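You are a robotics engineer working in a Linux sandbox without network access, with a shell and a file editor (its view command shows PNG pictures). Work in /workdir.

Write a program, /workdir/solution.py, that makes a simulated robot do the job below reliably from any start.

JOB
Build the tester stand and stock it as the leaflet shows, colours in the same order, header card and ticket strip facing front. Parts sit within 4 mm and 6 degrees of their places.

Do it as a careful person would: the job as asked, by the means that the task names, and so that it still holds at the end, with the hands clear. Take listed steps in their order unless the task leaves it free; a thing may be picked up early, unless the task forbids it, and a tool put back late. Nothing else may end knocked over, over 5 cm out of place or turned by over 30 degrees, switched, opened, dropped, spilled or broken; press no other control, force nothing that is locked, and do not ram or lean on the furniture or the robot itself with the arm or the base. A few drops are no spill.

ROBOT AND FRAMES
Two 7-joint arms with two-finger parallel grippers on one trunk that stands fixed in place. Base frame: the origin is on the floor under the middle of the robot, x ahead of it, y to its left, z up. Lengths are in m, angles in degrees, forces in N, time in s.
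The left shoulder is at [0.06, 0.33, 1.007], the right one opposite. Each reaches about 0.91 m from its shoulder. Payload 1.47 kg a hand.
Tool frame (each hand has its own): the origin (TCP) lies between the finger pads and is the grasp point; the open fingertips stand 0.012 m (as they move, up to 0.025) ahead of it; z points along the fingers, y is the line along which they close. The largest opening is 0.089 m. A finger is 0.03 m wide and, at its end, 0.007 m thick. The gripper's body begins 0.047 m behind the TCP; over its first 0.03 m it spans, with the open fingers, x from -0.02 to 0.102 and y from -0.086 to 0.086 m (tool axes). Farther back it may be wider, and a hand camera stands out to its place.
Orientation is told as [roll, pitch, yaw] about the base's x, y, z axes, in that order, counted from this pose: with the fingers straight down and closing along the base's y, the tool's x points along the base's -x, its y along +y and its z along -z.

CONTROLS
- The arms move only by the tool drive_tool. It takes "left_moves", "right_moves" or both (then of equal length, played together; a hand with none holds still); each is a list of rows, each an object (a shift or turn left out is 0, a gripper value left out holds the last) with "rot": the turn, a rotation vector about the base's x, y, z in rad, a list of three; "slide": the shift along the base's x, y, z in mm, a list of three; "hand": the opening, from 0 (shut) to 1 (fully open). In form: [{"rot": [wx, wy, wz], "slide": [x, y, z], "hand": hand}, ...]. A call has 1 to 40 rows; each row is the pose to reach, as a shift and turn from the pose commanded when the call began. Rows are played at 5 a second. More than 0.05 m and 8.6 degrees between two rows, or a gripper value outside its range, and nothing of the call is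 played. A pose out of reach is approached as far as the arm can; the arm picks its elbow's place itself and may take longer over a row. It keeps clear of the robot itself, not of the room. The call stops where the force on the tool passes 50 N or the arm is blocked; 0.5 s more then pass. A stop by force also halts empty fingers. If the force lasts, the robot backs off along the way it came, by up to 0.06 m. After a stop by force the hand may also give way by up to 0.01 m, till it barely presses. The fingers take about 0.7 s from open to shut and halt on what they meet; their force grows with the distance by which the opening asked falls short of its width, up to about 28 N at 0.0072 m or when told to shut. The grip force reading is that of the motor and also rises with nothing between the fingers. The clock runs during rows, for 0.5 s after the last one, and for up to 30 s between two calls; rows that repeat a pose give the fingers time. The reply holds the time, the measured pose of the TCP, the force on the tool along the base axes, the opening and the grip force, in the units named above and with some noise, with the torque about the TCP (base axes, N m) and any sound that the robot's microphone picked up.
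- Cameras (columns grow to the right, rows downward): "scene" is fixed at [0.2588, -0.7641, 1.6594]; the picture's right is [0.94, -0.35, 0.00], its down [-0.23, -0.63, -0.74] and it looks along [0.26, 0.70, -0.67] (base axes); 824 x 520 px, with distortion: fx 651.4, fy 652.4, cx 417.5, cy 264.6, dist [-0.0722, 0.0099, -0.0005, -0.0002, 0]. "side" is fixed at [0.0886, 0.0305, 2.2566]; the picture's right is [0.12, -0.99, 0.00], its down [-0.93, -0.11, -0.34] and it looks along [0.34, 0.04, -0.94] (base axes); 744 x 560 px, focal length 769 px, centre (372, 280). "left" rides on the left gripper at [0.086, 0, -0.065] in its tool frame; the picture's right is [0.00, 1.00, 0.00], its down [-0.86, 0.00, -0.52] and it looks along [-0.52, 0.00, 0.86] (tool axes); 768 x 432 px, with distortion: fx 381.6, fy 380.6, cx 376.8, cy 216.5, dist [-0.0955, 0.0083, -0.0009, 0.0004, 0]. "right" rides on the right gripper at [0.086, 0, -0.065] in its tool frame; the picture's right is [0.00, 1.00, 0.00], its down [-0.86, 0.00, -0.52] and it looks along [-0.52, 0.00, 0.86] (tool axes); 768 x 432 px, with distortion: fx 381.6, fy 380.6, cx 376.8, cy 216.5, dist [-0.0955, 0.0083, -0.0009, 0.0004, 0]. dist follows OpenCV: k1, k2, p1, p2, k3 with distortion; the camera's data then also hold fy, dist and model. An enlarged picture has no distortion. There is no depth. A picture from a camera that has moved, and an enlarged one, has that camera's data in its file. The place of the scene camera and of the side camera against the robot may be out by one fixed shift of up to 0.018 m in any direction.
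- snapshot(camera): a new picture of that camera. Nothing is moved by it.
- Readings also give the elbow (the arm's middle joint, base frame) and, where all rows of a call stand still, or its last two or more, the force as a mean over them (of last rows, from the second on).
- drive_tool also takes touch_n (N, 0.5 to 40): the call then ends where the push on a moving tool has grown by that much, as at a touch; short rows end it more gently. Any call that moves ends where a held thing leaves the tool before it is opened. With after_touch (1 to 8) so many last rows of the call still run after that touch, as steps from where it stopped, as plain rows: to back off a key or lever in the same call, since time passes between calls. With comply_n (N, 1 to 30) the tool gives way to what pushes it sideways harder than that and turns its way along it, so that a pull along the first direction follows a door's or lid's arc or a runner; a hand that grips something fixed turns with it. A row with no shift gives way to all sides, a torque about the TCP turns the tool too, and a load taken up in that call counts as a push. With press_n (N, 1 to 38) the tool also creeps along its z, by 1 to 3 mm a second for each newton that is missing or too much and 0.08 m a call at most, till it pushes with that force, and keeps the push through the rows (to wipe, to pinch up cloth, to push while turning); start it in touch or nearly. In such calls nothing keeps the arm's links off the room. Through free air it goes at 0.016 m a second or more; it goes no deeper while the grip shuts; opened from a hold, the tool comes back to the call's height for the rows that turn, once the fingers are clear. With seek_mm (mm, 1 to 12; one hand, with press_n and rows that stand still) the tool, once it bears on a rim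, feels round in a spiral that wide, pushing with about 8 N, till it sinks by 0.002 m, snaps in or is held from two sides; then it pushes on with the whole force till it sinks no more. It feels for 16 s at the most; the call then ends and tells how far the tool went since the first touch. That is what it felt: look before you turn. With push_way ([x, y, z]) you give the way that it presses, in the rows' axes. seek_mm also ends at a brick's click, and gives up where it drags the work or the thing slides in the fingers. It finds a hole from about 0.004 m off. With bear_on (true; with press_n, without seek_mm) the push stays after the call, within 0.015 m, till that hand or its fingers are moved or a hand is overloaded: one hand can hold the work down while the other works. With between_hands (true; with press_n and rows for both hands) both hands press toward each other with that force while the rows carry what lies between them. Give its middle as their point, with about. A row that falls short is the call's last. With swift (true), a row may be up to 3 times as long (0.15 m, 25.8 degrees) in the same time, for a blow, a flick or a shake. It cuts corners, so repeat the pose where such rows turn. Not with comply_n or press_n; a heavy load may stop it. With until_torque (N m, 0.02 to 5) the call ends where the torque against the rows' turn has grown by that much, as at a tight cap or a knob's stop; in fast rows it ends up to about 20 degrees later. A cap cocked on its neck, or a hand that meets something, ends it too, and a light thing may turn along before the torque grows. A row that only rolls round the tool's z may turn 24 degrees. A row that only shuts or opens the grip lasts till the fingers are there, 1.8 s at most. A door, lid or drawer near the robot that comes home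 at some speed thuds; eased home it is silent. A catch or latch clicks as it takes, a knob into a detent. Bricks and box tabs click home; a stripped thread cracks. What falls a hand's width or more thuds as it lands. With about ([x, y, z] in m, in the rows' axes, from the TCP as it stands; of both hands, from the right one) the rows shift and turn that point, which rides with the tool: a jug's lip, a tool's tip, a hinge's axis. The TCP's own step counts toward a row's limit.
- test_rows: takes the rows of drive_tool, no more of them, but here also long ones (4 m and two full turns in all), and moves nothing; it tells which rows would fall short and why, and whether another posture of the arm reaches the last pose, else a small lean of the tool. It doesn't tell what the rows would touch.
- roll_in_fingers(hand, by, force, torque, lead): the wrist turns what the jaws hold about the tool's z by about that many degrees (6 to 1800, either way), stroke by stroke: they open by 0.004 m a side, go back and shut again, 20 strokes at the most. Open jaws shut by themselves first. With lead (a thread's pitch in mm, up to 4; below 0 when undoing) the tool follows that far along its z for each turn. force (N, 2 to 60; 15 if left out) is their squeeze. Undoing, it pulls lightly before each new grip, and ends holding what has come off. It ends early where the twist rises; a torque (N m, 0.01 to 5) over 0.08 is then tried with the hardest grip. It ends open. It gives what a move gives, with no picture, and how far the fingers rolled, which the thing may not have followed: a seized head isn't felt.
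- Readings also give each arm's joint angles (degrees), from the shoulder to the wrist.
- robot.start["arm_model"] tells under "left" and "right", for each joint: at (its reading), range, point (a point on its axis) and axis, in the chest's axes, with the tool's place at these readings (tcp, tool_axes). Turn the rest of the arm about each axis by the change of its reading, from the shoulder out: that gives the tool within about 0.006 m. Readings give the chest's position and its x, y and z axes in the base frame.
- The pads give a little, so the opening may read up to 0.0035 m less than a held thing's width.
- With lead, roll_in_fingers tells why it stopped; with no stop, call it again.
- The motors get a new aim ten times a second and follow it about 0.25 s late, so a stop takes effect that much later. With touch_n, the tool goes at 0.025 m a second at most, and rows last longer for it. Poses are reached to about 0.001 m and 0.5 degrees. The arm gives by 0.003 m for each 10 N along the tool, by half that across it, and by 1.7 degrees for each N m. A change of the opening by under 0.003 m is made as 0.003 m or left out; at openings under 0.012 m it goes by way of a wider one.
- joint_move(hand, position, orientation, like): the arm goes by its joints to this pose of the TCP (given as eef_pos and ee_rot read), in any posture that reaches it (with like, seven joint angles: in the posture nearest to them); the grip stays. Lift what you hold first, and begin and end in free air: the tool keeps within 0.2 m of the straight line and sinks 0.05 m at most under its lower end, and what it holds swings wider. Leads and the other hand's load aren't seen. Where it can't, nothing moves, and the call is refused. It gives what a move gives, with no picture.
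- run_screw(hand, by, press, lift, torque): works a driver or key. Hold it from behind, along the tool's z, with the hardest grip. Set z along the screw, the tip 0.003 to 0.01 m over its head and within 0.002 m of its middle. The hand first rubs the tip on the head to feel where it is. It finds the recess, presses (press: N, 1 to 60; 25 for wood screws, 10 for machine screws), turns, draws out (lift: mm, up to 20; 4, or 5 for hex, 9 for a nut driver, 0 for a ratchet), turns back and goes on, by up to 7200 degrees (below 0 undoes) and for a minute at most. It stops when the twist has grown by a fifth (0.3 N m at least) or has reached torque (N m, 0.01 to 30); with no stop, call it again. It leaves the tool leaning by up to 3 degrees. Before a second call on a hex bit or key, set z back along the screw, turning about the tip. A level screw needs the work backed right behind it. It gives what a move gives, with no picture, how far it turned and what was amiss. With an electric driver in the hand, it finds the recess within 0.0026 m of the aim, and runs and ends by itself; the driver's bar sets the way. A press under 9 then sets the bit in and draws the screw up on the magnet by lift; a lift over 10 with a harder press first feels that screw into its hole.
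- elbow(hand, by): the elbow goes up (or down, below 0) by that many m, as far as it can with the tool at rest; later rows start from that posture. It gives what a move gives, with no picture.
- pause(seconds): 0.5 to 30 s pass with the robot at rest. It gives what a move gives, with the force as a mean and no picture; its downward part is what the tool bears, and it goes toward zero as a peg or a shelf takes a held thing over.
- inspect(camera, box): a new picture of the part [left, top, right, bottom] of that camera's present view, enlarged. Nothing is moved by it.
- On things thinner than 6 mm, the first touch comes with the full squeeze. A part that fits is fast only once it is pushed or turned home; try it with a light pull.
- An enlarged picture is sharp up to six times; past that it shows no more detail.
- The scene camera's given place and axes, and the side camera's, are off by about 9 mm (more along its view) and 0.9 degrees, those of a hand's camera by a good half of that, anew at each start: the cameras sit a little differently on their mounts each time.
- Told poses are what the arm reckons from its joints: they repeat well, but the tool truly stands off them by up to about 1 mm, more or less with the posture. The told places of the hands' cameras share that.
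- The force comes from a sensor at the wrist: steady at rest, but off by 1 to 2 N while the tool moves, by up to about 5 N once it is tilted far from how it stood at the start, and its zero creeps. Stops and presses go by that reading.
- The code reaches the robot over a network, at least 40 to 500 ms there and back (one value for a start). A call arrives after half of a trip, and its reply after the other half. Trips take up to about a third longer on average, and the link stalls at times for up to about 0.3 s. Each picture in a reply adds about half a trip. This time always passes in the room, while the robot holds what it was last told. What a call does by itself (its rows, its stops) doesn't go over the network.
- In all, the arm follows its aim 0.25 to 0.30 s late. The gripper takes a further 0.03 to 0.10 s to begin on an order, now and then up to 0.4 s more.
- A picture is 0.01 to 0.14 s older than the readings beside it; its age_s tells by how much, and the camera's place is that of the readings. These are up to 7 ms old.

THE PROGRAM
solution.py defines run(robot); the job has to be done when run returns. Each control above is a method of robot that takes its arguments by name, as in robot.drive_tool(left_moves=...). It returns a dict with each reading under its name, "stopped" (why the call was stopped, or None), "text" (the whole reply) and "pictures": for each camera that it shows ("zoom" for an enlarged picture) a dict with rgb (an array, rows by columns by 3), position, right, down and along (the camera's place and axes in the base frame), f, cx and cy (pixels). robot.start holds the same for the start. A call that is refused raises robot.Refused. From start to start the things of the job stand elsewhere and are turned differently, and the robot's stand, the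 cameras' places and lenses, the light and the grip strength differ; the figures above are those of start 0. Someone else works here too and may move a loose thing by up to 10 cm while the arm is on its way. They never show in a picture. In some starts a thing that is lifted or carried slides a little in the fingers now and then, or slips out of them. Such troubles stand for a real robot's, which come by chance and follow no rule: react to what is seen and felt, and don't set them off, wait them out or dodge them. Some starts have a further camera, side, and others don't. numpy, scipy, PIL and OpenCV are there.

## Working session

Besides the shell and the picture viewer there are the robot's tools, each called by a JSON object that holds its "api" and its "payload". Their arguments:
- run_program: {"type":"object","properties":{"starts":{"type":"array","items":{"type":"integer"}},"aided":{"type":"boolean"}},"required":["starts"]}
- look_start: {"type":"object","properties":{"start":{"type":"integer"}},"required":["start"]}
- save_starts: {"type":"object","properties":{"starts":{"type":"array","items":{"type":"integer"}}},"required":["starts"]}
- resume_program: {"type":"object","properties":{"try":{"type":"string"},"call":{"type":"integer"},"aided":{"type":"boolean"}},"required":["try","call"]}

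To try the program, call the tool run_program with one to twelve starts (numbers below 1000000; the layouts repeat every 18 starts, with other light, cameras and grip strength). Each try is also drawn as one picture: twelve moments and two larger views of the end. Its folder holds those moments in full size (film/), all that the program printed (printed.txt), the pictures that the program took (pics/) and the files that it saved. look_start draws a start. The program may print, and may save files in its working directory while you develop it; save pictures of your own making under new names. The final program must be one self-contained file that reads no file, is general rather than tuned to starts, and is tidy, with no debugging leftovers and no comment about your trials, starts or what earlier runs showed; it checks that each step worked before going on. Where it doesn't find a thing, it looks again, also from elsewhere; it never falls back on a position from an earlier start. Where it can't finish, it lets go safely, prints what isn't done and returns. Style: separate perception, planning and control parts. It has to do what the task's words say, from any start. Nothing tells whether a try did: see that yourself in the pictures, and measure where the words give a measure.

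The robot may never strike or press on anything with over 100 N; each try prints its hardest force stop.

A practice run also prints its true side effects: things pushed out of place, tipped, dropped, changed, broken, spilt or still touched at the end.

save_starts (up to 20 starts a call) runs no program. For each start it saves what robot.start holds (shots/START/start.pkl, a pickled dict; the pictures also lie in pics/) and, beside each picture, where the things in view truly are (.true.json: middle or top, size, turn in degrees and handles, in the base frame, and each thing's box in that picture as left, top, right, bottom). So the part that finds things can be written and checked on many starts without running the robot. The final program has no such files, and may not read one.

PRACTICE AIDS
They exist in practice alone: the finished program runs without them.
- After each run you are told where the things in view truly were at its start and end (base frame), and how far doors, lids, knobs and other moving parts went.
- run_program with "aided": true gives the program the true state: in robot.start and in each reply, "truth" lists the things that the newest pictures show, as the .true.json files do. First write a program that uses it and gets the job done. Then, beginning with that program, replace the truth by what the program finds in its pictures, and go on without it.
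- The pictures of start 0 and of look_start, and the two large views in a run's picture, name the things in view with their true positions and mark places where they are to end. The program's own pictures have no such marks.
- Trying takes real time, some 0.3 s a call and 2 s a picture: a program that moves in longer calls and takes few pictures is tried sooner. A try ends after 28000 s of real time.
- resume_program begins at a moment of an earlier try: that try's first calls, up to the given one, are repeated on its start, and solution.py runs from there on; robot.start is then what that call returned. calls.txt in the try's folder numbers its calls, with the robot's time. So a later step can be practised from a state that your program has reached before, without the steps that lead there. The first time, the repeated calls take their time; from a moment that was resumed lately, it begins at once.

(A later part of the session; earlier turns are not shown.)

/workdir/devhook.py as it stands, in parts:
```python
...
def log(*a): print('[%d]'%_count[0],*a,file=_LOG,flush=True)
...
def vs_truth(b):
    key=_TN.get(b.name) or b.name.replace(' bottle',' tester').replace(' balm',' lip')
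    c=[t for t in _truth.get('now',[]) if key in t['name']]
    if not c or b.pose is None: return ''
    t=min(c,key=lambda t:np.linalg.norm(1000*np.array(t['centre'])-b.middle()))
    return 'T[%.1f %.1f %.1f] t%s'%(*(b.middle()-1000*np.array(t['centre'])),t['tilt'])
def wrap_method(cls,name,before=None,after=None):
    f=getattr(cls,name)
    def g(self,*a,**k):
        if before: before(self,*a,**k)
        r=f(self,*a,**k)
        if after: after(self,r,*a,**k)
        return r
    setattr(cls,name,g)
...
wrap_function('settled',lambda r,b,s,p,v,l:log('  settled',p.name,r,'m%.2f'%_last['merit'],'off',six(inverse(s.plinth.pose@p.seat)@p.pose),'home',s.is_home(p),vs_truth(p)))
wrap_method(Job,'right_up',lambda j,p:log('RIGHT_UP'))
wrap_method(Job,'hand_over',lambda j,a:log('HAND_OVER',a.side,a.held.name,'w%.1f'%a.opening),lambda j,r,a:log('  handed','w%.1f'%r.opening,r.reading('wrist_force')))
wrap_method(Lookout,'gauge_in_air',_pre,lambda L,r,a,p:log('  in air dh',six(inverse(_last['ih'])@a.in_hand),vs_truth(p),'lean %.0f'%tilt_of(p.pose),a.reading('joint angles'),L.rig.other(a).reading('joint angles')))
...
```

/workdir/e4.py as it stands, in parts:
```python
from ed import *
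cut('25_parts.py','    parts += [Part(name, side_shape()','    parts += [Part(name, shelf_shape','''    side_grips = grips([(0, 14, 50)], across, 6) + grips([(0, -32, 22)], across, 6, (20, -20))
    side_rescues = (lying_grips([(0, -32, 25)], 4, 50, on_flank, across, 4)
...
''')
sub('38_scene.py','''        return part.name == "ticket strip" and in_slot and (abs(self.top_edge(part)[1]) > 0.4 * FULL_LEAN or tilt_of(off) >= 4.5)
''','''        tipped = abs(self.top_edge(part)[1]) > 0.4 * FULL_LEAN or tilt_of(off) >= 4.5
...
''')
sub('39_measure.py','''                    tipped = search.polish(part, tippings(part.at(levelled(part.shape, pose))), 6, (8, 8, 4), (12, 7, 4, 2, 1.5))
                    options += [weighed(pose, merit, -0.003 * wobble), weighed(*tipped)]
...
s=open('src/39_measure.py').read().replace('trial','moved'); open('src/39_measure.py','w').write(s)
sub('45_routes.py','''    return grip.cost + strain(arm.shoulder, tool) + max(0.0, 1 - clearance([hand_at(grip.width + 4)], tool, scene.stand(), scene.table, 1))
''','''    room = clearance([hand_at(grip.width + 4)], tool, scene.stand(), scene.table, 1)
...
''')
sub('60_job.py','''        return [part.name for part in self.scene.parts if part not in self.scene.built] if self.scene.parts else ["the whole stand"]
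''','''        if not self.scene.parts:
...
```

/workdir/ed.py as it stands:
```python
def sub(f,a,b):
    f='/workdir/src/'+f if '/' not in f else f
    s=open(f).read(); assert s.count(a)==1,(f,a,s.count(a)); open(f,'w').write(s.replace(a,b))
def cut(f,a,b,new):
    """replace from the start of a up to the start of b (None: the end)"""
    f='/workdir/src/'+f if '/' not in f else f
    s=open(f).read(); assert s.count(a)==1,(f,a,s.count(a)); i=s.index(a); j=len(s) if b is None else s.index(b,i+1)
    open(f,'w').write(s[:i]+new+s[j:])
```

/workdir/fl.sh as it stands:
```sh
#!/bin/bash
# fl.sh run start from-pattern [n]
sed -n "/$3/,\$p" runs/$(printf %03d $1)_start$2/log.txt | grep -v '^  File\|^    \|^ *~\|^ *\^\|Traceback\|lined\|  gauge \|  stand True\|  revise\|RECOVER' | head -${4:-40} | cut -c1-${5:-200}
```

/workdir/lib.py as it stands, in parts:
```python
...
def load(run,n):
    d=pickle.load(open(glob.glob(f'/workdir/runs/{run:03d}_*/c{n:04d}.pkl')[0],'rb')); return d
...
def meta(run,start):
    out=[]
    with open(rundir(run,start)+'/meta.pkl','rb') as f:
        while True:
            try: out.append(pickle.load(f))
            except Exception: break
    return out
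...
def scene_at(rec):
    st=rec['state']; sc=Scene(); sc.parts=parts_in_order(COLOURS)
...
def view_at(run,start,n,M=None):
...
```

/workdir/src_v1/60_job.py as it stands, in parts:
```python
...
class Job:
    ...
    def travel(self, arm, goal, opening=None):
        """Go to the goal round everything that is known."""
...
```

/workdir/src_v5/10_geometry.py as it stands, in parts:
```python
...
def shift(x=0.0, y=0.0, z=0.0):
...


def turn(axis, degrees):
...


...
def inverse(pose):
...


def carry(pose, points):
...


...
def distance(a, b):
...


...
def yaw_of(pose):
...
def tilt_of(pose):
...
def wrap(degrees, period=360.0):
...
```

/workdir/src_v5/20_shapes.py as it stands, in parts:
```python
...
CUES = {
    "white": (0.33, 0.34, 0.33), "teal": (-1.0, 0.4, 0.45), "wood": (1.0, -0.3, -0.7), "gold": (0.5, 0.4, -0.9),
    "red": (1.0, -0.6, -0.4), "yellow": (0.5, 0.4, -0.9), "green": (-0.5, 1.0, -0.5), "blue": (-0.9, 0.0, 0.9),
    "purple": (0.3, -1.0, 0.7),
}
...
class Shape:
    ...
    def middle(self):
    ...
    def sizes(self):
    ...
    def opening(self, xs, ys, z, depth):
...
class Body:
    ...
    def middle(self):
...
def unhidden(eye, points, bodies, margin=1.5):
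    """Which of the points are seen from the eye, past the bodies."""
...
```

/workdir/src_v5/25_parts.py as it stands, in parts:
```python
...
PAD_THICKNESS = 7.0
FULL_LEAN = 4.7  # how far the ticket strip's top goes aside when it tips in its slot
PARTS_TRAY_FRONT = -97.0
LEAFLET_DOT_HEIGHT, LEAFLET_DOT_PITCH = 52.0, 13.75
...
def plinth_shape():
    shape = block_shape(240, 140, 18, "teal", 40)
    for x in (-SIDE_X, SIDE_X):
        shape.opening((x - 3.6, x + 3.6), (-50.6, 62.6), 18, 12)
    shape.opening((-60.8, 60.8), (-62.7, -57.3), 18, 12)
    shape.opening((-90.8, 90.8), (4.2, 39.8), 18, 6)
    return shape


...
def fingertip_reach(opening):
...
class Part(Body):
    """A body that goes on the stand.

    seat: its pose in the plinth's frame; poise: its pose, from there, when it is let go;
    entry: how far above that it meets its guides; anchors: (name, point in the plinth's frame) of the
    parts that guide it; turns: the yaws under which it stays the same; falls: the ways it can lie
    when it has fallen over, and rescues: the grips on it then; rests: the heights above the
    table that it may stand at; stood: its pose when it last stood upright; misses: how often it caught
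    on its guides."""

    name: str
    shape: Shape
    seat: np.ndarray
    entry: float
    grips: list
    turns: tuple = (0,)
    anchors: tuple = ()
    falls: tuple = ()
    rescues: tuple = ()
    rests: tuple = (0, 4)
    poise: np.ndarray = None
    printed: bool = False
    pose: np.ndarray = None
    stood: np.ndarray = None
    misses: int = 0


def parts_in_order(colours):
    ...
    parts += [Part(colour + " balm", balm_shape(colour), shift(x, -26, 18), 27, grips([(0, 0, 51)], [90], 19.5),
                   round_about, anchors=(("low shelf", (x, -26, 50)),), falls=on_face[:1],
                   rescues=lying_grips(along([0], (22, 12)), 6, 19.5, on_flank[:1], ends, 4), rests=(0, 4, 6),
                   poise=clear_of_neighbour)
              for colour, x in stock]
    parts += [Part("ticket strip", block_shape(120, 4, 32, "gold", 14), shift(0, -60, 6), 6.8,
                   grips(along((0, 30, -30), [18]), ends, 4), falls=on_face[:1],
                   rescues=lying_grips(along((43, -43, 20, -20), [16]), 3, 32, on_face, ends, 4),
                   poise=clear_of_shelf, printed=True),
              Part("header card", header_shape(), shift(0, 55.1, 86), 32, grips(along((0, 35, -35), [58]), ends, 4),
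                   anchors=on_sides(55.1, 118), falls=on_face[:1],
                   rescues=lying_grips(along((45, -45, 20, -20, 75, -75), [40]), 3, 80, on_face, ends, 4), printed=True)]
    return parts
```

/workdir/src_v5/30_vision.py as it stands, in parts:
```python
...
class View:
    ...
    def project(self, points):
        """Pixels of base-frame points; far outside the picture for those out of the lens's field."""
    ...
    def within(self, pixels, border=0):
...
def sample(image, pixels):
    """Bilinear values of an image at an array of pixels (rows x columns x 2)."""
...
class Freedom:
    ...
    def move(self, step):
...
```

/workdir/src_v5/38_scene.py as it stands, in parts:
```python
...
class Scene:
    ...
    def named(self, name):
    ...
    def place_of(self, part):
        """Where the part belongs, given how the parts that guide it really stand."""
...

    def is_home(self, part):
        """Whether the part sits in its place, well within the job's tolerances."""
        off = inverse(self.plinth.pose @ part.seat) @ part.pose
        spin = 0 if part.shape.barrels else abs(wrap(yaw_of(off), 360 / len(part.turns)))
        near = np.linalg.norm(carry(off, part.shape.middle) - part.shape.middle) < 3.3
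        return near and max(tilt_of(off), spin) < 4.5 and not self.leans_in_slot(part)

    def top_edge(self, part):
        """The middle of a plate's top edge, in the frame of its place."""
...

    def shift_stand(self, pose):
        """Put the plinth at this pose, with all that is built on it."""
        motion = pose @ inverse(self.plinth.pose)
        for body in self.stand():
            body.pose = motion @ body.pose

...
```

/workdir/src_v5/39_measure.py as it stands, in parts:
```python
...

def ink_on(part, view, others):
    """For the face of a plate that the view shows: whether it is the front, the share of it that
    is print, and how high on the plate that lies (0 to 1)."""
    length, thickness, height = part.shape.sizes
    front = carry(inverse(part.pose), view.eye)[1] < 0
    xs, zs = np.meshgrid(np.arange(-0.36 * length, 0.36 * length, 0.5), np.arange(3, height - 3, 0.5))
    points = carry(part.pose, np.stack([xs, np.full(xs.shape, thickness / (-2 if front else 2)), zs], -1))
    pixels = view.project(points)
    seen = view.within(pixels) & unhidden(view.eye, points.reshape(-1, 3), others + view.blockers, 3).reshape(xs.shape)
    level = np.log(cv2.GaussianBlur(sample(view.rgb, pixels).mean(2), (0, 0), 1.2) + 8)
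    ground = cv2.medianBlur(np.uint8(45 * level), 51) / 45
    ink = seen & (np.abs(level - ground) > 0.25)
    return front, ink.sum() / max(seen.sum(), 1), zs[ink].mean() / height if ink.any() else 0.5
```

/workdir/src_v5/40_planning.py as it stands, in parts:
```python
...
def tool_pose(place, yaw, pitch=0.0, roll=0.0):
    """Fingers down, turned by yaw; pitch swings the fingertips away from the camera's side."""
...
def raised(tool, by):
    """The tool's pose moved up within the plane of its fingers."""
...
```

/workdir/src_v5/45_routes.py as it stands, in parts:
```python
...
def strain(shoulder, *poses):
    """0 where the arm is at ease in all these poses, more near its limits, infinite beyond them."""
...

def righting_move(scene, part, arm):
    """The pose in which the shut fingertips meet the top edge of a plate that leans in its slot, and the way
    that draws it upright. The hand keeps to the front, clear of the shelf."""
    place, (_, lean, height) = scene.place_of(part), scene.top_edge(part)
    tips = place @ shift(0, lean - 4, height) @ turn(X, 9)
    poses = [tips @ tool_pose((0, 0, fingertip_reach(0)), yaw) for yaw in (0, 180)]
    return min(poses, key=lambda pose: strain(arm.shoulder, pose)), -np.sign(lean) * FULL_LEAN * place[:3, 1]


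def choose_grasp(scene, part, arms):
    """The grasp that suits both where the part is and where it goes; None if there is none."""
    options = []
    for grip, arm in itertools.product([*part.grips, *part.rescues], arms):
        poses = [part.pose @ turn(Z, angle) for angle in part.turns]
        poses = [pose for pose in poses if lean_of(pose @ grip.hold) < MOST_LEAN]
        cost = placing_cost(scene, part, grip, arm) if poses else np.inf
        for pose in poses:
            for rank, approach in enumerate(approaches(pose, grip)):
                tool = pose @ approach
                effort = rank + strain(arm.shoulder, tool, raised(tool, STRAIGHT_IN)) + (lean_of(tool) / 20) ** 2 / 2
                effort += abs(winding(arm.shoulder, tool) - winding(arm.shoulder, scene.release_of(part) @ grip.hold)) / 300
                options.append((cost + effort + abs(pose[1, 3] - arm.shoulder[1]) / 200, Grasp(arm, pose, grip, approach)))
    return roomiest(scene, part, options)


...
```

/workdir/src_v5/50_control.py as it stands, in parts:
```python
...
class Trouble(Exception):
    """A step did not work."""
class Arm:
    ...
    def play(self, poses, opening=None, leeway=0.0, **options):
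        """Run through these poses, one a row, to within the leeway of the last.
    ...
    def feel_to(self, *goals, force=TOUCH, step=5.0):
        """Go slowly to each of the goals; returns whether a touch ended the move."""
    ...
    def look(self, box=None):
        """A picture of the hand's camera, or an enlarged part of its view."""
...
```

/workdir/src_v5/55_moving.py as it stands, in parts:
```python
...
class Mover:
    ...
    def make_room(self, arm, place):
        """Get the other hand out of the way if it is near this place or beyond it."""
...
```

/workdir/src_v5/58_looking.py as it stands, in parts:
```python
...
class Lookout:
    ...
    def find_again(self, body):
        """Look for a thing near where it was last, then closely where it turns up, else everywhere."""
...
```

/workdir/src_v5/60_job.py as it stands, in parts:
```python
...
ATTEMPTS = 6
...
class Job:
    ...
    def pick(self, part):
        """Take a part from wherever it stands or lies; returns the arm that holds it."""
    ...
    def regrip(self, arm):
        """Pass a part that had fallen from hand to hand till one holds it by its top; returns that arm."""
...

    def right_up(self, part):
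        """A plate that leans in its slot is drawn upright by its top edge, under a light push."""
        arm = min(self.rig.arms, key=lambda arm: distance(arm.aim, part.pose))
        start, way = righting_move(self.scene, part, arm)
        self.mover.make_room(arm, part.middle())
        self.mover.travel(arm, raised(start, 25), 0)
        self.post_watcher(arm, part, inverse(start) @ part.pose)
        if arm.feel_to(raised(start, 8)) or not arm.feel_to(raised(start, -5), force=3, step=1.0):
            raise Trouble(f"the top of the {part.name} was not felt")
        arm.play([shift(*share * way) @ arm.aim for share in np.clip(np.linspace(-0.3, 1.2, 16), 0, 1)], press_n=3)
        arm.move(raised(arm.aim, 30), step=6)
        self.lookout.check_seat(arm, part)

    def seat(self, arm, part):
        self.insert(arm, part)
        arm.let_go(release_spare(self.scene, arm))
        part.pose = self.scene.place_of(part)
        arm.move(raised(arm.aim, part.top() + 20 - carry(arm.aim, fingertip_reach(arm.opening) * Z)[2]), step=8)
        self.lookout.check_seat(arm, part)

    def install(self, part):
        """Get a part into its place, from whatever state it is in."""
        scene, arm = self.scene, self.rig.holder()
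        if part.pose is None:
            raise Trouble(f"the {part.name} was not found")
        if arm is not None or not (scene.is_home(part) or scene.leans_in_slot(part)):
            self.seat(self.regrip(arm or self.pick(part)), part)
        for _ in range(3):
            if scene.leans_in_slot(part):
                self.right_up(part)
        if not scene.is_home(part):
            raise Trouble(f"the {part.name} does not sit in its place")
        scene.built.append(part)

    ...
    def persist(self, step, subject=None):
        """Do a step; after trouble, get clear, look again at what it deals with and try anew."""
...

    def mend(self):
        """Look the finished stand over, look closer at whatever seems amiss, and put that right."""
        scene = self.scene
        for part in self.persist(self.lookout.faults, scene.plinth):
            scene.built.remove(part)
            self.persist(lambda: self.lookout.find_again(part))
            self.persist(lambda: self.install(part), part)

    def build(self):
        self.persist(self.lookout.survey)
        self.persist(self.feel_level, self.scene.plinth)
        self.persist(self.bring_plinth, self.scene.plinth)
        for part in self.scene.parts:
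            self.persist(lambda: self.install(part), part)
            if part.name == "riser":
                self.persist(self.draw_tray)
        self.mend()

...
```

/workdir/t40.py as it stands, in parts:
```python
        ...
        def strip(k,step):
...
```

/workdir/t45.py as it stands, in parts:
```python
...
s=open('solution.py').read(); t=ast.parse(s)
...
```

```bash
cd /workdir; python3 - <<'E'
from ed import *
sub('25_parts.py','''FULL_LEAN = 4.7  # how far the ticket strip's top goes aside when it tips in its slot
''','''SLOT_DEPTH, SLOT_WIDTH = 12.0, 5.4
FULL_LEAN = 4.7  # how far the ticket strip's top goes aside when it tips in that slot
''')
sub('25_parts.py','shape.opening((-60.8, 60.8), (-62.7, -57.3), 18, 12)','shape.opening((-60.8, 60.8), (-60 - SLOT_WIDTH / 2, -60 + SLOT_WIDTH / 2), 18, SLOT_DEPTH)')
sub('25_parts.py','''    table that it may stand at; stood: its pose when it last stood upright; misses: how often it caught
    on its guides."""''','''    table that it may stand at; tips: whether it can come to lean in its guides; stood: its pose when it
    last stood upright; misses: how often it caught on its guides."""''')
sub('25_parts.py','''    printed: bool = False
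''','''    printed: bool = False
    tips: bool = False
''')
sub('25_parts.py','poise=clear_of_shelf, printed=True)','poise=clear_of_shelf, printed=True, tips=True)')
cut('38_scene.py','    def is_home(self, part):','    def shift_stand','''    def is_home(self, part):
        """Whether the part sits in its place, well within the job's tolerances. One that tips may yet lean there."""
        off = inverse(self.plinth.pose @ part.seat) @ part.pose
        spin = 0 if part.shape.barrels else abs(wrap(yaw_of(off), 360 / len(part.turns)))
        point, most_tilt = (np.zeros(3), 12) if part.tips else (part.shape.middle, 4.5)
        return np.linalg.norm(carry(off, point) - point) < 3.3 and tilt_of(off) < most_tilt and spin < 4.5

''')
sub('39_measure.py','def ink_on(part, view, others):','''def lean_in_slot(scene, strip, view):
    """How far back the ticket strip's top is from where it would be upright; None if the strip is not seen.
    In a view steeply down on its face, the gold from the slot's rim to the top edge widens as it leans back."""
    (length, thickness, height), step = strip.shape.sizes, 0.1
    rim = scene.place_of(strip) @ shift(z=SLOT_DEPTH)
    ys, xs = np.meshgrid(np.arange(-9, 17, step), np.arange(-0.36 * length, 0.36 * length, 2))
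    points = carry(rim, np.stack([xs, ys, 0 * xs], -1))
    pixels, eye = view.project(points), carry(inverse(rim), view.eye)
    seen = (view.within(pixels) & unhidden(view.eye, points.reshape(-1, 3), view.blockers).reshape(xs.shape)).all(1)
    if seen.sum() < 5:
        return None
    gold = np.median(np.log(sample(view.rgb, pixels[seen]) + 8) @ CUES["gold"], 0)
    ground, peak = np.percentile(gold, (10, 100))
    if peak - ground < 0.3:
        return None
    edges = np.flatnonzero(np.diff(gold > (ground + peak) / 2, prepend=False, append=False))
    top_on_rim = step * (edges[1::2] - edges[::2]).max() - SLOT_WIDTH / 2
    return top_on_rim + (eye[1] - top_on_rim) * (height - SLOT_DEPTH) / eye[2] - SLOT_WIDTH / 2


def ink_on(part, view, others):''')
sub('39_measure.py','(length, thickness, height), step = strip.shape.sizes, 0.1','(length, _, height), step = strip.shape.sizes, 0.1')
cut('45_routes.py','def righting_move(','def choose_grasp','''def on_top_edge(scene, part, arm, lean):
    """The pose in which the shut fingertips meet the top edge of a plate that leans back by so much in its slot.
    The hand keeps to the front, clear of the shelf."""
    tips = scene.place_of(part) @ shift(0, lean - 4, part.shape.sizes[2]) @ turn(X, 9)
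    poses = [tips @ tool_pose((0, 0, fingertip_reach(0)), yaw) for yaw in (0, 180)]
    return min(poses, key=lambda pose: strain(arm.shoulder, pose))


''')
cut('60_job.py','    def right_up(self, part):','    def seat(self','''    def right_up(self, part):
        """See whether a plate leans in its slot, and draw it upright by its top edge under a light push."""
        scene, arm = self.scene, min(self.rig.arms, key=lambda arm: distance(arm.aim, part.pose))
        self.mover.make_room(arm, part.middle())
        for _ in range(ATTEMPTS):
            self.mover.travel(arm, raised(on_top_edge(scene, part, arm, -11), 25), 0)
            lean = lean_in_slot(scene, part, arm.look())
            if lean is None or abs(lean) > 1.5 * FULL_LEAN:
                raise Trouble(f"the {part.name} is not seen in its slot")
            if abs(lean) < 0.4 * FULL_LEAN:
                part.pose = scene.place_of(part)
                return
            start, way = on_top_edge(scene, part, arm, lean), -np.sign(lean) * FULL_LEAN * scene.place_of(part)[:3, 1]
            arm.move(raised(start, 20))
            if arm.feel_to(raised(start, 8)) or not arm.feel_to(raised(start, -5), force=3, step=1.0):
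                raise Trouble(f"the top of the {part.name} was not felt")
            arm.play([shift(*share * way) @ arm.aim for share in np.clip(np.linspace(-0.3, 1.2, 16), 0, 1)], press_n=3)
            arm.move(raised(arm.aim, 20), step=6)
        raise Trouble(f"the {part.name} does not stay upright")

''')
cut('60_job.py','        if arm is not None or not (scene.is_home(part) or','        scene.built.append(part)','''        if arm is not None or not scene.is_home(part):
            self.seat(self.regrip(arm or self.pick(part)), part)
        if not scene.is_home(part):
            raise Trouble(f"the {part.name} does not sit in its place")
        if part.tips:
            self.right_up(part)
''')
cut('60_job.py','    def mend(self):','    def build(self):','''    def mend(self):
        """Look the finished stand over, look closer at whatever seems amiss or may have tipped, and put that right."""
        scene = self.scene
        faults = self.persist(self.lookout.faults, scene.plinth)
        for part in [part for part in scene.parts if part in faults or part.tips]:
            scene.built.remove(part)
            if part in faults:
                self.persist(lambda: self.lookout.find_again(part))
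            self.persist(lambda: self.install(part), part)

''')
sub('/workdir/devhook.py',"wrap_method(Job,'right_up',lambda j,p:log('RIGHT_UP'))","wrap_method(Job,'right_up',lambda j,p:log('RIGHT_UP'))\nwrap_function('lean_in_slot',lambda r,b,s,p,v:log('  LEAN',None if r is None else '%.1f'%r,'@%.0f'%np.degrees(np.arctan2(*(carry(inverse(s.place_of(p)@shift(z=12)),v.eye)[1:]*(-1,1)))),vs_truth(p)))")
E
cat > sumry.sh <<'E'
#!/bin/bash
for f in runs/$(printf %03d $1)_start*/log.txt; do echo "$(echo $f | cut -d/ -f2) strip: $(grep '  LEAN\|RIGHT_UP' $f | sed -E 's/.*RIGHT_UP/|/; s/.*LEAN ([^ ]*) (@[0-9-]+) .*(t[0-9]+)$/\1\2:\3/' | tr '\n' ' ') $(grep -o "faults \[.*" $f | tr '\n' ' ') $(grep -o 'END.*\|CRASH' $f)"; done
python3 tries.py $1
E
cat > t48.py <<'E'
from lib import *
o=pickle.load(open('t47.pkl','rb'))
res={}
for t,r,run,st,n in o:
    if run<27: continue
    M=meta(run,st); v=view_at(run,st,n-1,M); sc=scene_at([x for x in M if x['n']>n][0])
    res.setdefault(t,[]).append('%.1f@%.0f'%(lean_in_slot(sc,sc.named('ticket strip'),v),r[5]))
for t in res: print(t,' '.join(sorted(res[t])))
E
python3 t48.py; ./build.sh; python3 t45.py; ./build.sh dev
```

```text
8 -1.1@7 -1.4@8 -1.8@8 -2.2@8 -2.3@9 -2.5@9 -2.5@9 -2.7@9 -2.7@9 -2.7@9 -2.8@9 -2.8@9 -2.9@10 -2.9@10 -2.9@9 -3.0@10 -3.0@10 -3.0@11 -3.0@12 -3.0@9 -3.1@10 -3.2@10 -3.2@11 -3.2@11 -3.3@10 -3.3@10 -3.3@11 -3.3@11 -3.4@11 -3.4@11 -3.4@11 -3.6@12 -4.0@10 3.2@6 3.5@11 3.6@8
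0 -0.0@11 -0.0@9 -0.1@7 -0.2@10 0.0@9 0.1@11 0.1@7 0.1@9 0.2@10 0.2@7 0.2@8 0.2@9 0.3@10 0.3@10 0.3@10 0.3@11 0.3@7 0.3@8 0.3@8 0.3@9 0.4@10 0.4@10 0.4@10 0.4@10 0.4@8 0.4@8 0.4@9 0.5@9 0.6@9 0.6@9 0.7@11
5 -2.3@11
7 -2.8@9
6 -2.5@9
2459 solution.py
used once []
lines 2460 >120: 13 >130: 0 max 125
[(17, '# Geometry (all lengths in mm, poses as 4 x 4 matrices)'), (106, '# Shapes: what the parts and the gripper look like'), (109, '# A cue is a mix of log R, G, B that is higher on a part than beside it.'), (322, '# Part frames: x along the stand (to the right as seen from its front), y to the back, z up from the foot.'), (329, "FULL_LEAN = 4.7  # how far the ticket strip's top goes aside when it tips in that slot"), (566, '# Perception: pictures, edges and the fitting of poses'), (569, '# In the plane of log(R/G) and log(B/G): hue and its width in degrees, faintest and clear chroma.'), (731, '    # The cue picks the edge; its exact place is the steepest change of the plain colours.'), (817, '# Perception: finding parts by their colours'), (1007, '# Perception: what is known of the table'), (1319, '# Planning: reach, paths and grasps'), (1676, '# Control: the arms, the grippers and their cameras'), (1902, '# Looking about'), (2119, '# The job'), (2133, '    # ---- the plinth and the tray ----'), (2223, '    # ---- the parts ----'), (2385, '    # ---- the whole ----')]
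[]
2553 solution.py
```

{"api": "run_program", "payload": {"starts": [120,121,122,123,124,125,126,127], "aided": true}}

```text
start 120: the program ran to its end; ended at 848 s after 493 calls; force stops 0; side effects: none; picture: runs/031_start120/film.png
truly, at the start (base frame, m): stand plinth middle [0.612, 0.062, 0.749], turned -38.0 degrees; stand side middle [0.732, 0.418, 0.8], turned -90.0 degrees; stand side middle [0.732, 0.286, 0.8], turned -90.0 degrees; riser block middle [0.54, 0.352, 0.76], turned -90.0 degrees; small-hole shelf middle [0.606, 0.352, 0.763], turned -90.0 degrees; large-hole shelf middle [0.678, 0.352, 0.763], turned -90.0 degrees; header card middle [0.769, 0.352, 0.784], turned -90.0 degrees; ticket strip middle [0.576, -0.225, 0.76], turned -90.0 degrees; red tester bottle middle [0.696, -0.273, 0.789], turned -90.0 degrees; red lip balm middle [0.634, -0.177, 0.78], turned -90.0 degrees; yellow tester bottle middle [0.696, -0.129, 0.789], turned -90.0 degrees; yellow lip balm middle [0.705, -0.373, 0.774], turned -92.0 degrees; green tester bottle middle [0.696, -0.321, 0.789], turned -90.0 degrees; green lip balm middle [0.558, -0.336, 0.778], turned -164.0 degrees; blue tester bottle middle [0.696, -0.177, 0.789], turned -90.0 degrees; blue lip balm middle [0.634, -0.225, 0.78], turned -90.0 degrees
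truly, at the end (base frame, m): stand plinth middle [0.4, 0.05, 0.749], turned -90.0 degrees; stand side middle [0.407, -0.052, 0.802], turned 0.0 degrees; stand side middle [0.406, 0.152, 0.802], turned 0.0 degrees; riser block middle [0.423, 0.049, 0.768], turned -90.0 degrees; small-hole shelf middle [0.375, 0.05, 0.787], turned -90.0 degrees; large-hole shelf middle [0.423, 0.05, 0.821], turned -90.0 degrees; header card middle [0.455, 0.049, 0.866], turned -90.0 degrees; ticket strip middle [0.341, 0.05, 0.764], turned -90.0 degrees; red tester bottle middle [0.423, 0.122, 0.828], turned -50.0 degrees; red lip balm middle [0.375, 0.121, 0.792], turned -49.0 degrees; yellow tester bottle middle [0.423, 0.085, 0.828], turned -58.0 degrees; yellow lip balm middle [0.375, 0.086, 0.792], turned -34.0 degrees; green tester bottle middle [0.423, 0.049, 0.828], turned -58.0 degrees; green lip balm middle [0.375, 0.05, 0.792], turned -110.0 degrees; blue tester bottle middle [0.423, 0.014, 0.828], turned -57.0 degrees; blue lip balm middle [0.375, 0.014, 0.792], turned -56.0 degrees
The stand is built and stocked.

start 121: the program ran to its end; ended at 800 s after 482 calls; force stops 0; side effects: none; picture: runs/031_start121/film.png
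truly, at the start (base frame, m): stand plinth middle [0.608, 0.168, 0.749], turned -93.0 degrees; stand side middle [0.732, 0.518, 0.8], turned -90.0 degrees; stand side middle [0.732, 0.386, 0.8], turned -90.0 degrees; riser block middle [0.425, 0.459, 0.756], turned -104.0 degrees; small-hole shelf middle [0.606, 0.452, 0.763], turned -90.0 degrees; large-hole shelf middle [0.678, 0.452, 0.763], turned -90.0 degrees; header card middle [0.769, 0.452, 0.784], turned -90.0 degrees; ticket strip middle [0.576, -0.125, 0.76], turned -90.0 degrees; red tester bottle middle [0.696, -0.173, 0.789], turned -90.0 degrees; red lip balm middle [0.634, -0.077, 0.78], turned -90.0 degrees; yellow tester bottle middle [0.696, -0.029, 0.789], turned -90.0 degrees; yellow lip balm middle [0.708, -0.287, 0.774], turned 166.0 degrees; green tester bottle middle [0.696, -0.221, 0.789], turned -90.0 degrees; green lip balm middle [0.634, -0.029, 0.78], turned -90.0 degrees; blue tester bottle middle [0.696, -0.077, 0.789], turned -90.0 degrees; blue lip balm middle [0.625, -0.284, 0.774], turned -132.0 degrees
truly, at the end (base frame, m): stand plinth middle [0.4, 0.091, 0.749], turned -90.0 degrees; stand side middle [0.407, 0.193, 0.802], turned 0.0 degrees; stand side middle [0.406, -0.011, 0.802], turned 0.0 degrees; riser block middle [0.422, 0.09, 0.768], turned -90.0 degrees; small-hole shelf middle [0.375, 0.091, 0.787], turned -90.0 degrees; large-hole shelf middle [0.422, 0.091, 0.821], turned -90.0 degrees; header card middle [0.455, 0.09, 0.866], turned -90.0 degrees; ticket strip middle [0.34, 0.091, 0.764], turned -90.0 degrees; red tester bottle middle [0.422, 0.164, 0.828], turned -46.0 degrees; red lip balm middle [0.374, 0.163, 0.792], turned -57.0 degrees; yellow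 tester bottle middle [0.421, 0.126, 0.828], turned -59.0 degrees; yellow lip balm middle [0.374, 0.126, 0.792], turned -148.0 degrees; green tester bottle middle [0.422, 0.091, 0.828], turned -51.0 degrees; green lip balm middle [0.374, 0.091, 0.792], turned -39.0 degrees; blue tester bottle middle [0.422, 0.055, 0.828], turned -63.0 degrees; blue lip balm middle [0.374, 0.055, 0.792], turned -79.0 degrees
The stand is built and stocked.

start 122: the program ran to its end; ended at 1002 s after 484 calls; force stops 0; side effects: none; picture: runs/031_start122/film.png
truly, at the start (base frame, m): stand plinth middle [0.574, 0.066, 0.749], turned 165.0 degrees; stand side middle [0.732, 0.418, 0.8], turned -90.0 degrees; stand side middle [0.732, 0.286, 0.8], turned -90.0 degrees; riser block middle [0.54, 0.352, 0.76], turned -90.0 degrees; small-hole shelf middle [0.606, 0.352, 0.763], turned -90.0 degrees; large-hole shelf middle [0.678, 0.352, 0.763], turned -90.0 degrees; header card middle [0.769, 0.352, 0.784], turned -90.0 degrees; ticket strip middle [0.576, -0.225, 0.76], turned -90.0 degrees; red tester bottle middle [0.696, -0.273, 0.789], turned -90.0 degrees; red lip balm middle [0.634, -0.177, 0.78], turned -90.0 degrees; yellow tester bottle middle [0.696, -0.129, 0.789], turned -90.0 degrees; yellow lip balm middle [0.563, -0.389, 0.774], turned -43.0 degrees; green tester bottle middle [0.696, -0.321, 0.789], turned -90.0 degrees; green lip balm middle [0.59, -0.121, 0.778], turned -24.0 degrees; blue tester bottle middle [0.635, -0.392, 0.783], turned 52.0 degrees; blue lip balm middle [0.599, -0.31, 0.778], turned -83.0 degrees
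truly, at the end (base frame, m): stand plinth middle [0.401, 0.05, 0.749], turned -90.0 degrees; stand side middle [0.407, -0.052, 0.802], turned 0.0 degrees; stand side middle [0.408, 0.151, 0.802], turned 0.0 degrees; riser block middle [0.423, 0.049, 0.768], turned -91.0 degrees; small-hole shelf middle [0.376, 0.05, 0.787], turned -90.0 degrees; large-hole shelf middle [0.423, 0.049, 0.821], turned -90.0 degrees; header card middle [0.457, 0.05, 0.866], turned -91.0 degrees; ticket strip middle [0.341, 0.05, 0.764], turned -90.0 degrees; red tester bottle middle [0.424, 0.122, 0.828], turned -52.0 degrees; red lip balm middle [0.378, 0.122, 0.792], turned -45.0 degrees; yellow tester bottle middle [0.423, 0.085, 0.828], turned -62.0 degrees; yellow lip balm middle [0.377, 0.086, 0.792], turned 18.0 degrees; green tester bottle middle [0.424, 0.05, 0.828], turned -39.0 degrees; green lip balm middle [0.375, 0.05, 0.792], turned 11.0 degrees; blue tester bottle middle [0.423, 0.014, 0.828], turned 107.0 degrees; blue lip balm middle [0.375, 0.014, 0.792], turned -34.0 degrees
The stand is built and stocked.

start 123: the program ran to its end; ended at 849 s after 510 calls; force stops 0; side effects: none; picture: runs/031_start123/film.png
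truly, at the start (base frame, m): stand plinth middle [0.618, 0.034, 0.749], turned 177.0 degrees; stand side middle [0.732, 0.418, 0.8], turned -90.0 degrees; stand side middle [0.732, 0.286, 0.8], turned -90.0 degrees; riser block middle [0.54, 0.352, 0.76], turned -90.0 degrees; small-hole shelf middle [0.606, 0.352, 0.763], turned -90.0 degrees; large-hole shelf middle [0.678, 0.352, 0.763], turned -90.0 degrees; header card middle [0.769, 0.352, 0.784], turned -90.0 degrees; ticket strip middle [0.576, -0.225, 0.76], turned -90.0 degrees; red tester bottle middle [0.715, -0.388, 0.783], turned -167.0 degrees; red lip balm middle [0.559, -0.315, 0.778], turned 168.0 degrees; yellow tester bottle middle [0.696, -0.129, 0.789], turned -90.0 degrees; yellow lip balm middle [0.673, -0.392, 0.774], turned -53.0 degrees; green tester bottle middle [0.696, -0.321, 0.789], turned -90.0 degrees; green lip balm middle [0.602, -0.127, 0.778], turned -102.0 degrees; blue tester bottle middle [0.696, -0.177, 0.789], turned -90.0 degrees; blue lip balm middle [0.634, -0.225, 0.78], turned -90.0 degrees
truly, at the end (base frame, m): stand plinth middle [0.4, 0.051, 0.749], turned -91.0 degrees; stand side middle [0.406, -0.051, 0.802], turned -1.0 degrees; stand side middle [0.408, 0.153, 0.802], turned -1.0 degrees; riser block middle [0.423, 0.051, 0.768], turned -91.0 degrees; small-hole shelf middle [0.376, 0.052, 0.787], turned -91.0 degrees; large-hole shelf middle [0.423, 0.051, 0.821], turned -91.0 degrees; header card middle [0.456, 0.051, 0.866], turned -91.0 degrees; ticket strip middle [0.341, 0.052, 0.764], turned -91.0 degrees; red tester bottle middle [0.424, 0.124, 0.828], turned -107.0 degrees; red lip balm middle [0.377, 0.123, 0.792], turned -142.0 degrees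; yellow tester bottle middle [0.423, 0.086, 0.828], turned -54.0 degrees; yellow lip balm middle [0.376, 0.088, 0.792], turned 10.0 degrees; green tester bottle middle [0.423, 0.052, 0.828], turned -39.0 degrees; green lip balm middle [0.375, 0.052, 0.792], turned -74.0 degrees; blue tester bottle middle [0.423, 0.016, 0.828], turned -59.0 degrees; blue lip balm middle [0.375, 0.016, 0.792], turned -47.0 degrees
The stand is built and stocked.

start 124: the program ran to its end; ended at 802 s after 490 calls; force stops 0; side effects: none; picture: runs/031_start124/film.png
truly, at the start (base frame, m): stand plinth middle [0.635, 0.071, 0.749], turned 8.0 degrees; stand side middle [0.736, 0.45, 0.8], turned -91.0 degrees; stand side middle [0.733, 0.318, 0.8], turned -91.0 degrees; riser block middle [0.413, 0.465, 0.756], turned 83.0 degrees; small-hole shelf middle [0.609, 0.386, 0.763], turned -91.0 degrees; large-hole shelf middle [0.681, 0.385, 0.763], turned -91.0 degrees; header card middle [0.772, 0.383, 0.784], turned -91.0 degrees; ticket strip middle [0.576, -0.175, 0.76], turned -90.0 degrees; red tester bottle middle [0.722, -0.333, 0.783], turned -71.0 degrees; red lip balm middle [0.584, -0.333, 0.774], turned 140.0 degrees; yellow tester bottle middle [0.696, -0.079, 0.789], turned -90.0 degrees; yellow lip balm middle [0.599, -0.089, 0.778], turned 163.0 degrees; green tester bottle middle [0.696, -0.271, 0.789], turned -90.0 degrees; green lip balm middle [0.634, -0.079, 0.78], turned -90.0 degrees; blue tester bottle middle [0.647, -0.339, 0.783], turned -66.0 degrees; blue lip balm middle [0.561, -0.065, 0.778], turned 16.0 degrees
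truly, at the end (base frame, m): stand plinth middle [0.4, 0.088, 0.749], turned -89.0 degrees; stand side middle [0.405, 0.19, 0.802], turned 1.0 degrees; stand side middle [0.408, -0.014, 0.802], turned 1.0 degrees; riser block middle [0.422, 0.087, 0.768], turned 91.0 degrees; small-hole shelf middle [0.375, 0.087, 0.787], turned -89.0 degrees; large-hole shelf middle [0.423, 0.088, 0.821], turned -89.0 degrees; header card middle [0.456, 0.088, 0.866], turned -89.0 degrees; ticket strip middle [0.34, 0.087, 0.764], turned -89.0 degrees; red tester bottle middle [0.421, 0.161, 0.828], turned -15.0 degrees; red lip balm middle [0.373, 0.159, 0.792], turned -168.0 degrees; yellow tester bottle middle [0.422, 0.124, 0.828], turned -61.0 degrees; yellow lip balm middle [0.375, 0.123, 0.792], turned -172.0 degrees; green tester bottle middle [0.423, 0.089, 0.828], turned -39.0 degrees; green lip balm middle [0.374, 0.087, 0.792], turned 61.0 degrees; blue tester bottle middle [0.423, 0.052, 0.828], turned -20.0 degrees; blue lip balm middle [0.375, 0.051, 0.792], turned 33.0 degrees
The stand is built and stocked.

start 125: the program ran to its end; ended at 1313 s after 606 calls; force stops 0; side effects: none; picture: runs/031_start125/film.png
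truly, at the start (base frame, m): stand plinth middle [0.618, -0.023, 0.749], turned -156.0 degrees; stand side middle [0.782, 0.318, 0.8], turned -90.0 degrees; stand side middle [0.782, 0.186, 0.8], turned -90.0 degrees; riser block middle [0.59, 0.252, 0.76], turned -90.0 degrees; small-hole shelf middle [0.656, 0.252, 0.763], turned -90.0 degrees; large-hole shelf middle [0.728, 0.252, 0.763], turned -90.0 degrees; header card middle [0.819, 0.252, 0.784], turned -90.0 degrees; ticket strip middle [0.626, -0.325, 0.76], turned -90.0 degrees; red tester bottle middle [0.746, -0.373, 0.789], turned -90.0 degrees; red lip balm middle [0.684, -0.277, 0.78], turned -90.0 degrees; yellow tester bottle middle [0.746, -0.229, 0.789], turned -90.0 degrees; yellow lip balm middle [0.672, -0.465, 0.774], turned 53.0 degrees; green tester bottle middle [0.735, -0.485, 0.783], turned -94.0 degrees; green lip balm middle [0.684, -0.229, 0.78], turned -90.0 degrees; blue tester bottle middle [0.746, -0.277, 0.789], turned -90.0 degrees; blue lip balm middle [0.637, -0.237, 0.778], turned -65.0 degrees
truly, at the end (base frame, m): stand plinth middle [0.43, -0.039, 0.749], turned -91.0 degrees; stand side middle [0.436, 0.063, 0.802], turned -1.0 degrees; stand side middle [0.435, -0.141, 0.802], turned -1.0 degrees; riser block middle [0.452, -0.039, 0.768], turned -91.0 degrees; small-hole shelf middle [0.403, -0.037, 0.787], turned -90.0 degrees; large-hole shelf middle [0.452, -0.039, 0.821], turned -90.0 degrees; header card middle [0.818, 0.252, 0.784], turned -90.0 degrees; ticket strip middle [0.622, -0.336, 0.76], turned -96.0 degrees; red tester bottle middle [0.452, 0.033, 0.828], turned -44.0 degrees; red lip balm middle [0.683, -0.291, 0.78], turned -84.0 degrees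; yellow tester bottle middle [0.452, -0.004, 0.828], turned -91.0 degrees; yellow lip balm middle [0.671, -0.473, 0.774], turned 55.0 degrees; green tester bottle middle [0.452, -0.04, 0.828], turned -50.0 degrees; green lip balm middle [0.69, -0.248, 0.78], turned -82.0 degrees; blue tester bottle middle [0.452, -0.076, 0.828], turned 2.0 degrees; blue lip balm middle [0.61, -0.272, 0.754], turned 174.0 degrees
Trouble: the hand met something at the riser.
Trouble: the riser did not go in.
Trouble: the blue bottle slipped out of the fingers.
Trouble: the blue bottle is not where it was.
Trouble: the blue bottle was missed.
Trouble: the blue bottle slipped out of the fingers.
Trouble: the yellow bottle is not where it was.
Trouble: the yellow bottle slipped out of the fingers.
Trouble: the blue balm was missed.
Trouble: no hand can get at the blue balm.
Trouble: no hand can get at the blue balm.
Trouble: no hand can get at the blue balm.
Trouble: no hand can get at the blue balm.
Trouble: no hand can get at the blue balm.
Stopping: 6 attempts in a row have failed.
Not done: blue balm, green balm, yellow balm, red balm, ticket strip, header card.

start 126: the program ran to its end; ended at 895 s after 486 calls; force stops 0; side effects: none; picture: runs/031_start126/film.png
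truly, at the start (base frame, m): stand plinth middle [0.645, 0.16, 0.749], turned 31.0 degrees; stand side middle [0.744, 0.507, 0.8], turned -91.0 degrees; stand side middle [0.742, 0.375, 0.8], turned -91.0 degrees; riser block middle [0.551, 0.443, 0.76], turned -91.0 degrees; small-hole shelf middle [0.617, 0.442, 0.763], turned -91.0 degrees; large-hole shelf middle [0.689, 0.442, 0.763], turned -91.0 degrees; header card middle [0.781, 0.441, 0.784], turned -91.0 degrees; ticket strip middle [0.576, -0.125, 0.76], turned -90.0 degrees; red tester bottle middle [0.579, -0.289, 0.783], turned -32.0 degrees; red lip balm middle [0.634, -0.077, 0.78], turned -90.0 degrees; yellow tester bottle middle [0.696, -0.029, 0.789], turned -90.0 degrees; yellow lip balm middle [0.604, -0.242, 0.778], turned 13.0 degrees; green tester bottle middle [0.696, -0.221, 0.789], turned -90.0 degrees; green lip balm middle [0.634, -0.029, 0.78], turned -90.0 degrees; blue tester bottle middle [0.696, -0.077, 0.789], turned -90.0 degrees; blue lip balm middle [0.682, -0.283, 0.774], turned 51.0 degrees
truly, at the end (base frame, m): stand plinth middle [0.401, 0.087, 0.749], turned -89.0 degrees; stand side middle [0.406, 0.189, 0.802], turned 1.0 degrees; stand side middle [0.408, -0.015, 0.802], turned 0.0 degrees; riser block middle [0.423, 0.087, 0.768], turned -89.0 degrees; small-hole shelf middle [0.376, 0.086, 0.787], turned -89.0 degrees; large-hole shelf middle [0.423, 0.087, 0.821], turned -89.0 degrees; header card middle [0.456, 0.088, 0.866], turned -90.0 degrees; ticket strip middle [0.341, 0.086, 0.764], turned -89.0 degrees; red tester bottle middle [0.422, 0.159, 0.828], turned 19.0 degrees; red lip balm middle [0.376, 0.158, 0.792], turned -56.0 degrees; yellow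 tester bottle middle [0.422, 0.124, 0.828], turned -65.0 degrees; yellow lip balm middle [0.375, 0.122, 0.792], turned 56.0 degrees; green tester bottle middle [0.424, 0.088, 0.828], turned -55.0 degrees; green lip balm middle [0.375, 0.087, 0.792], turned -55.0 degrees; blue tester bottle middle [0.424, 0.052, 0.828], turned -61.0 degrees; blue lip balm middle [0.376, 0.051, 0.792], turned 100.0 degrees
The stand is built and stocked.

start 127: the program ran to its end; ended at 894 s after 504 calls; force stops 0; side effects: none; picture: runs/031_start127/film.png
truly, at the start (base frame, m): stand plinth middle [0.61, 0.063, 0.749], turned -76.0 degrees; stand side middle [0.732, 0.418, 0.8], turned -90.0 degrees; stand side middle [0.732, 0.286, 0.8], turned -90.0 degrees; riser block middle [0.54, 0.352, 0.76], turned -90.0 degrees; small-hole shelf middle [0.606, 0.352, 0.763], turned -90.0 degrees; large-hole shelf middle [0.678, 0.352, 0.763], turned -90.0 degrees; header card middle [0.769, 0.352, 0.784], turned -90.0 degrees; ticket strip middle [0.57, -0.219, 0.76], turned -89.0 degrees; red tester bottle middle [0.573, -0.306, 0.787], turned -89.0 degrees; red lip balm middle [0.627, -0.17, 0.78], turned -89.0 degrees; yellow tester bottle middle [0.689, -0.121, 0.789], turned -89.0 degrees; yellow lip balm middle [0.562, -0.383, 0.774], turned 73.0 degrees; green tester bottle middle [0.691, -0.313, 0.789], turned -89.0 degrees; green lip balm middle [0.627, -0.122, 0.78], turned -89.0 degrees; blue tester bottle middle [0.689, -0.169, 0.789], turned -89.0 degrees; blue lip balm middle [0.577, -0.115, 0.778], turned -22.0 degrees
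truly, at the end (base frame, m): stand plinth middle [0.402, 0.049, 0.749], turned -89.0 degrees; stand side middle [0.407, 0.151, 0.802], turned 1.0 degrees; stand side middle [0.41, -0.053, 0.802], turned 1.0 degrees; riser block middle [0.424, 0.048, 0.768], turned -89.0 degrees; small-hole shelf middle [0.377, 0.048, 0.787], turned -89.0 degrees; large-hole shelf middle [0.424, 0.049, 0.821], turned -89.0 degrees; header card middle [0.458, 0.05, 0.866], turned -89.0 degrees; ticket strip middle [0.342, 0.047, 0.764], turned -89.0 degrees; red tester bottle middle [0.422, 0.121, 0.828], turned -47.0 degrees; red lip balm middle [0.376, 0.121, 0.792], turned -44.0 degrees; yellow tester bottle middle [0.422, 0.085, 0.828], turned -62.0 degrees; yellow lip balm middle [0.376, 0.085, 0.792], turned 124.0 degrees; green tester bottle middle [0.423, 0.049, 0.828], turned -48.0 degrees; green lip balm middle [0.376, 0.049, 0.792], turned -36.0 degrees; blue tester bottle middle [0.423, 0.013, 0.828], turned -64.0 degrees; blue lip balm middle [0.377, 0.012, 0.792], turned -9.0 degrees
Trouble: the plinth is not where it was.
The stand is built and stocked.
```

```bash
cd /workdir; ./sumry.sh 31; ./fl.sh 31 125 'PICK blue balm' 60 210
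```

```text
031_start120 strip: | -3.2@13:t8 0.5@12:t0 | 0.6@13:t0  faults []  END t 848.0 cpu 77 MB 255
031_start121 strip: | -3.1@13:t8 0.5@12:t0 | 0.6@12:t0  faults []  END t 799.9 cpu 78 MB 253
031_start122 strip: | -3.1@12:t8 0.3@13:t0 | 0.3@11:t0  faults []  END t 1002.2 cpu 76 MB 254
031_start123 strip: | -2.8@14:t8 0.6@14:t0 | 0.5@15:t0  faults []  END t 848.8 cpu 75 MB 254
031_start124 strip: | -3.1@15:t8 0.2@15:t0 | 0.2@17:t0  faults []  END t 801.8 cpu 77 MB 253
031_start125 strip:   END t 1313.1 cpu 119 MB 252
031_start126 strip: | -2.9@12:t8 0.7@12:t0 | 0.6@13:t0  faults []  END t 894.6 cpu 74 MB 253
031_start127 strip: | -3.4@12:t8 0.4@13:t0 | 0.9@16:t0  faults []  END t 893.6 cpu 79 MB 278
riser [(1, 5), (5, 1), (2, 1), (7, 1)] [(5, '031_start123'), (7, '031_start125')]
right side [(1, 8)] []
left side [(1, 8)] []
low shelf [(1, 8)] []
high shelf [(1, 8)] []
bottle [(1, 40)] []
balm [(1, 36)] []
ticket strip [(1, 7)] []
header card [(1, 6), (2, 1)] []
[548] PICK blue balm [ 608.4 -238.2  755.3] t 1126.4
[551]   confirm blue balm True m0.80 [0.3 0.1 0.1|-0.2 -0.4 -0.0] T[-0.1 -0.1 0.2] t90
[555]   confirm blue balm True m0.65 [0.5 0.9 -0.3|0.2 -0.4 0.0] T[0.7 0.2 0.2] t90
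[556] !! TROUBLE the blue balm was missed
[568]   seek blue balm ['0.45', '1.06', '1.09', '1.10', '1.11'] [ 610. -272.  754.] tilt 92 yaw 84 T[-0.2 0.2 -0.2] t90
[568] PICK blue balm [ 613.3 -238.   755. ] t 1178.4
[568] !! TROUBLE no hand can get at the blue balm
[575]   seek blue balm ['0.47', '1.09', '1.08', '1.09', '1.11'] [ 610. -272.  754.] tilt 92 yaw 84 T[-0.1 0.2 -0.0] t90
[575] PICK blue balm [ 613.6 -238.1  754.9] t 1203.2
[575] !! TROUBLE no hand can get at the blue balm
[582]   seek blue balm ['0.44', '1.09', '1.12', '1.12', '1.11'] [ 610. -272.  754.] tilt 91 yaw 84 T[-0.2 0.0 -0.2] t90
[582] PICK blue balm [ 613.6 -238.2  754.7] t 1228.0
[582] !! TROUBLE no hand can get at the blue balm
[589]   seek blue balm ['0.47', '1.08', '1.08', '1.07', '1.07'] [ 610. -272.  754.] tilt 92 yaw 84 T[-0.1 0.0 -0.0] t90
[589] PICK blue balm [ 613.6 -238.2  755.1] t 1252.7
[589] !! TROUBLE no hand can get at the blue balm
[596]   seek blue balm ['0.47', '1.10', '1.14', '1.13', '1.10'] [ 610. -272.  754.] tilt 92 yaw 84 T[-0.2 0.1 -0.2] t90
[596] PICK blue balm [ 613.6 -238.1  754.7] t 1277.3
[596] !! TROUBLE no hand can get at the blue balm
[596] !! TROUBLE 6 attempts in a row have failed
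[606] END t 1313.1 cpu 119 MB 252
```

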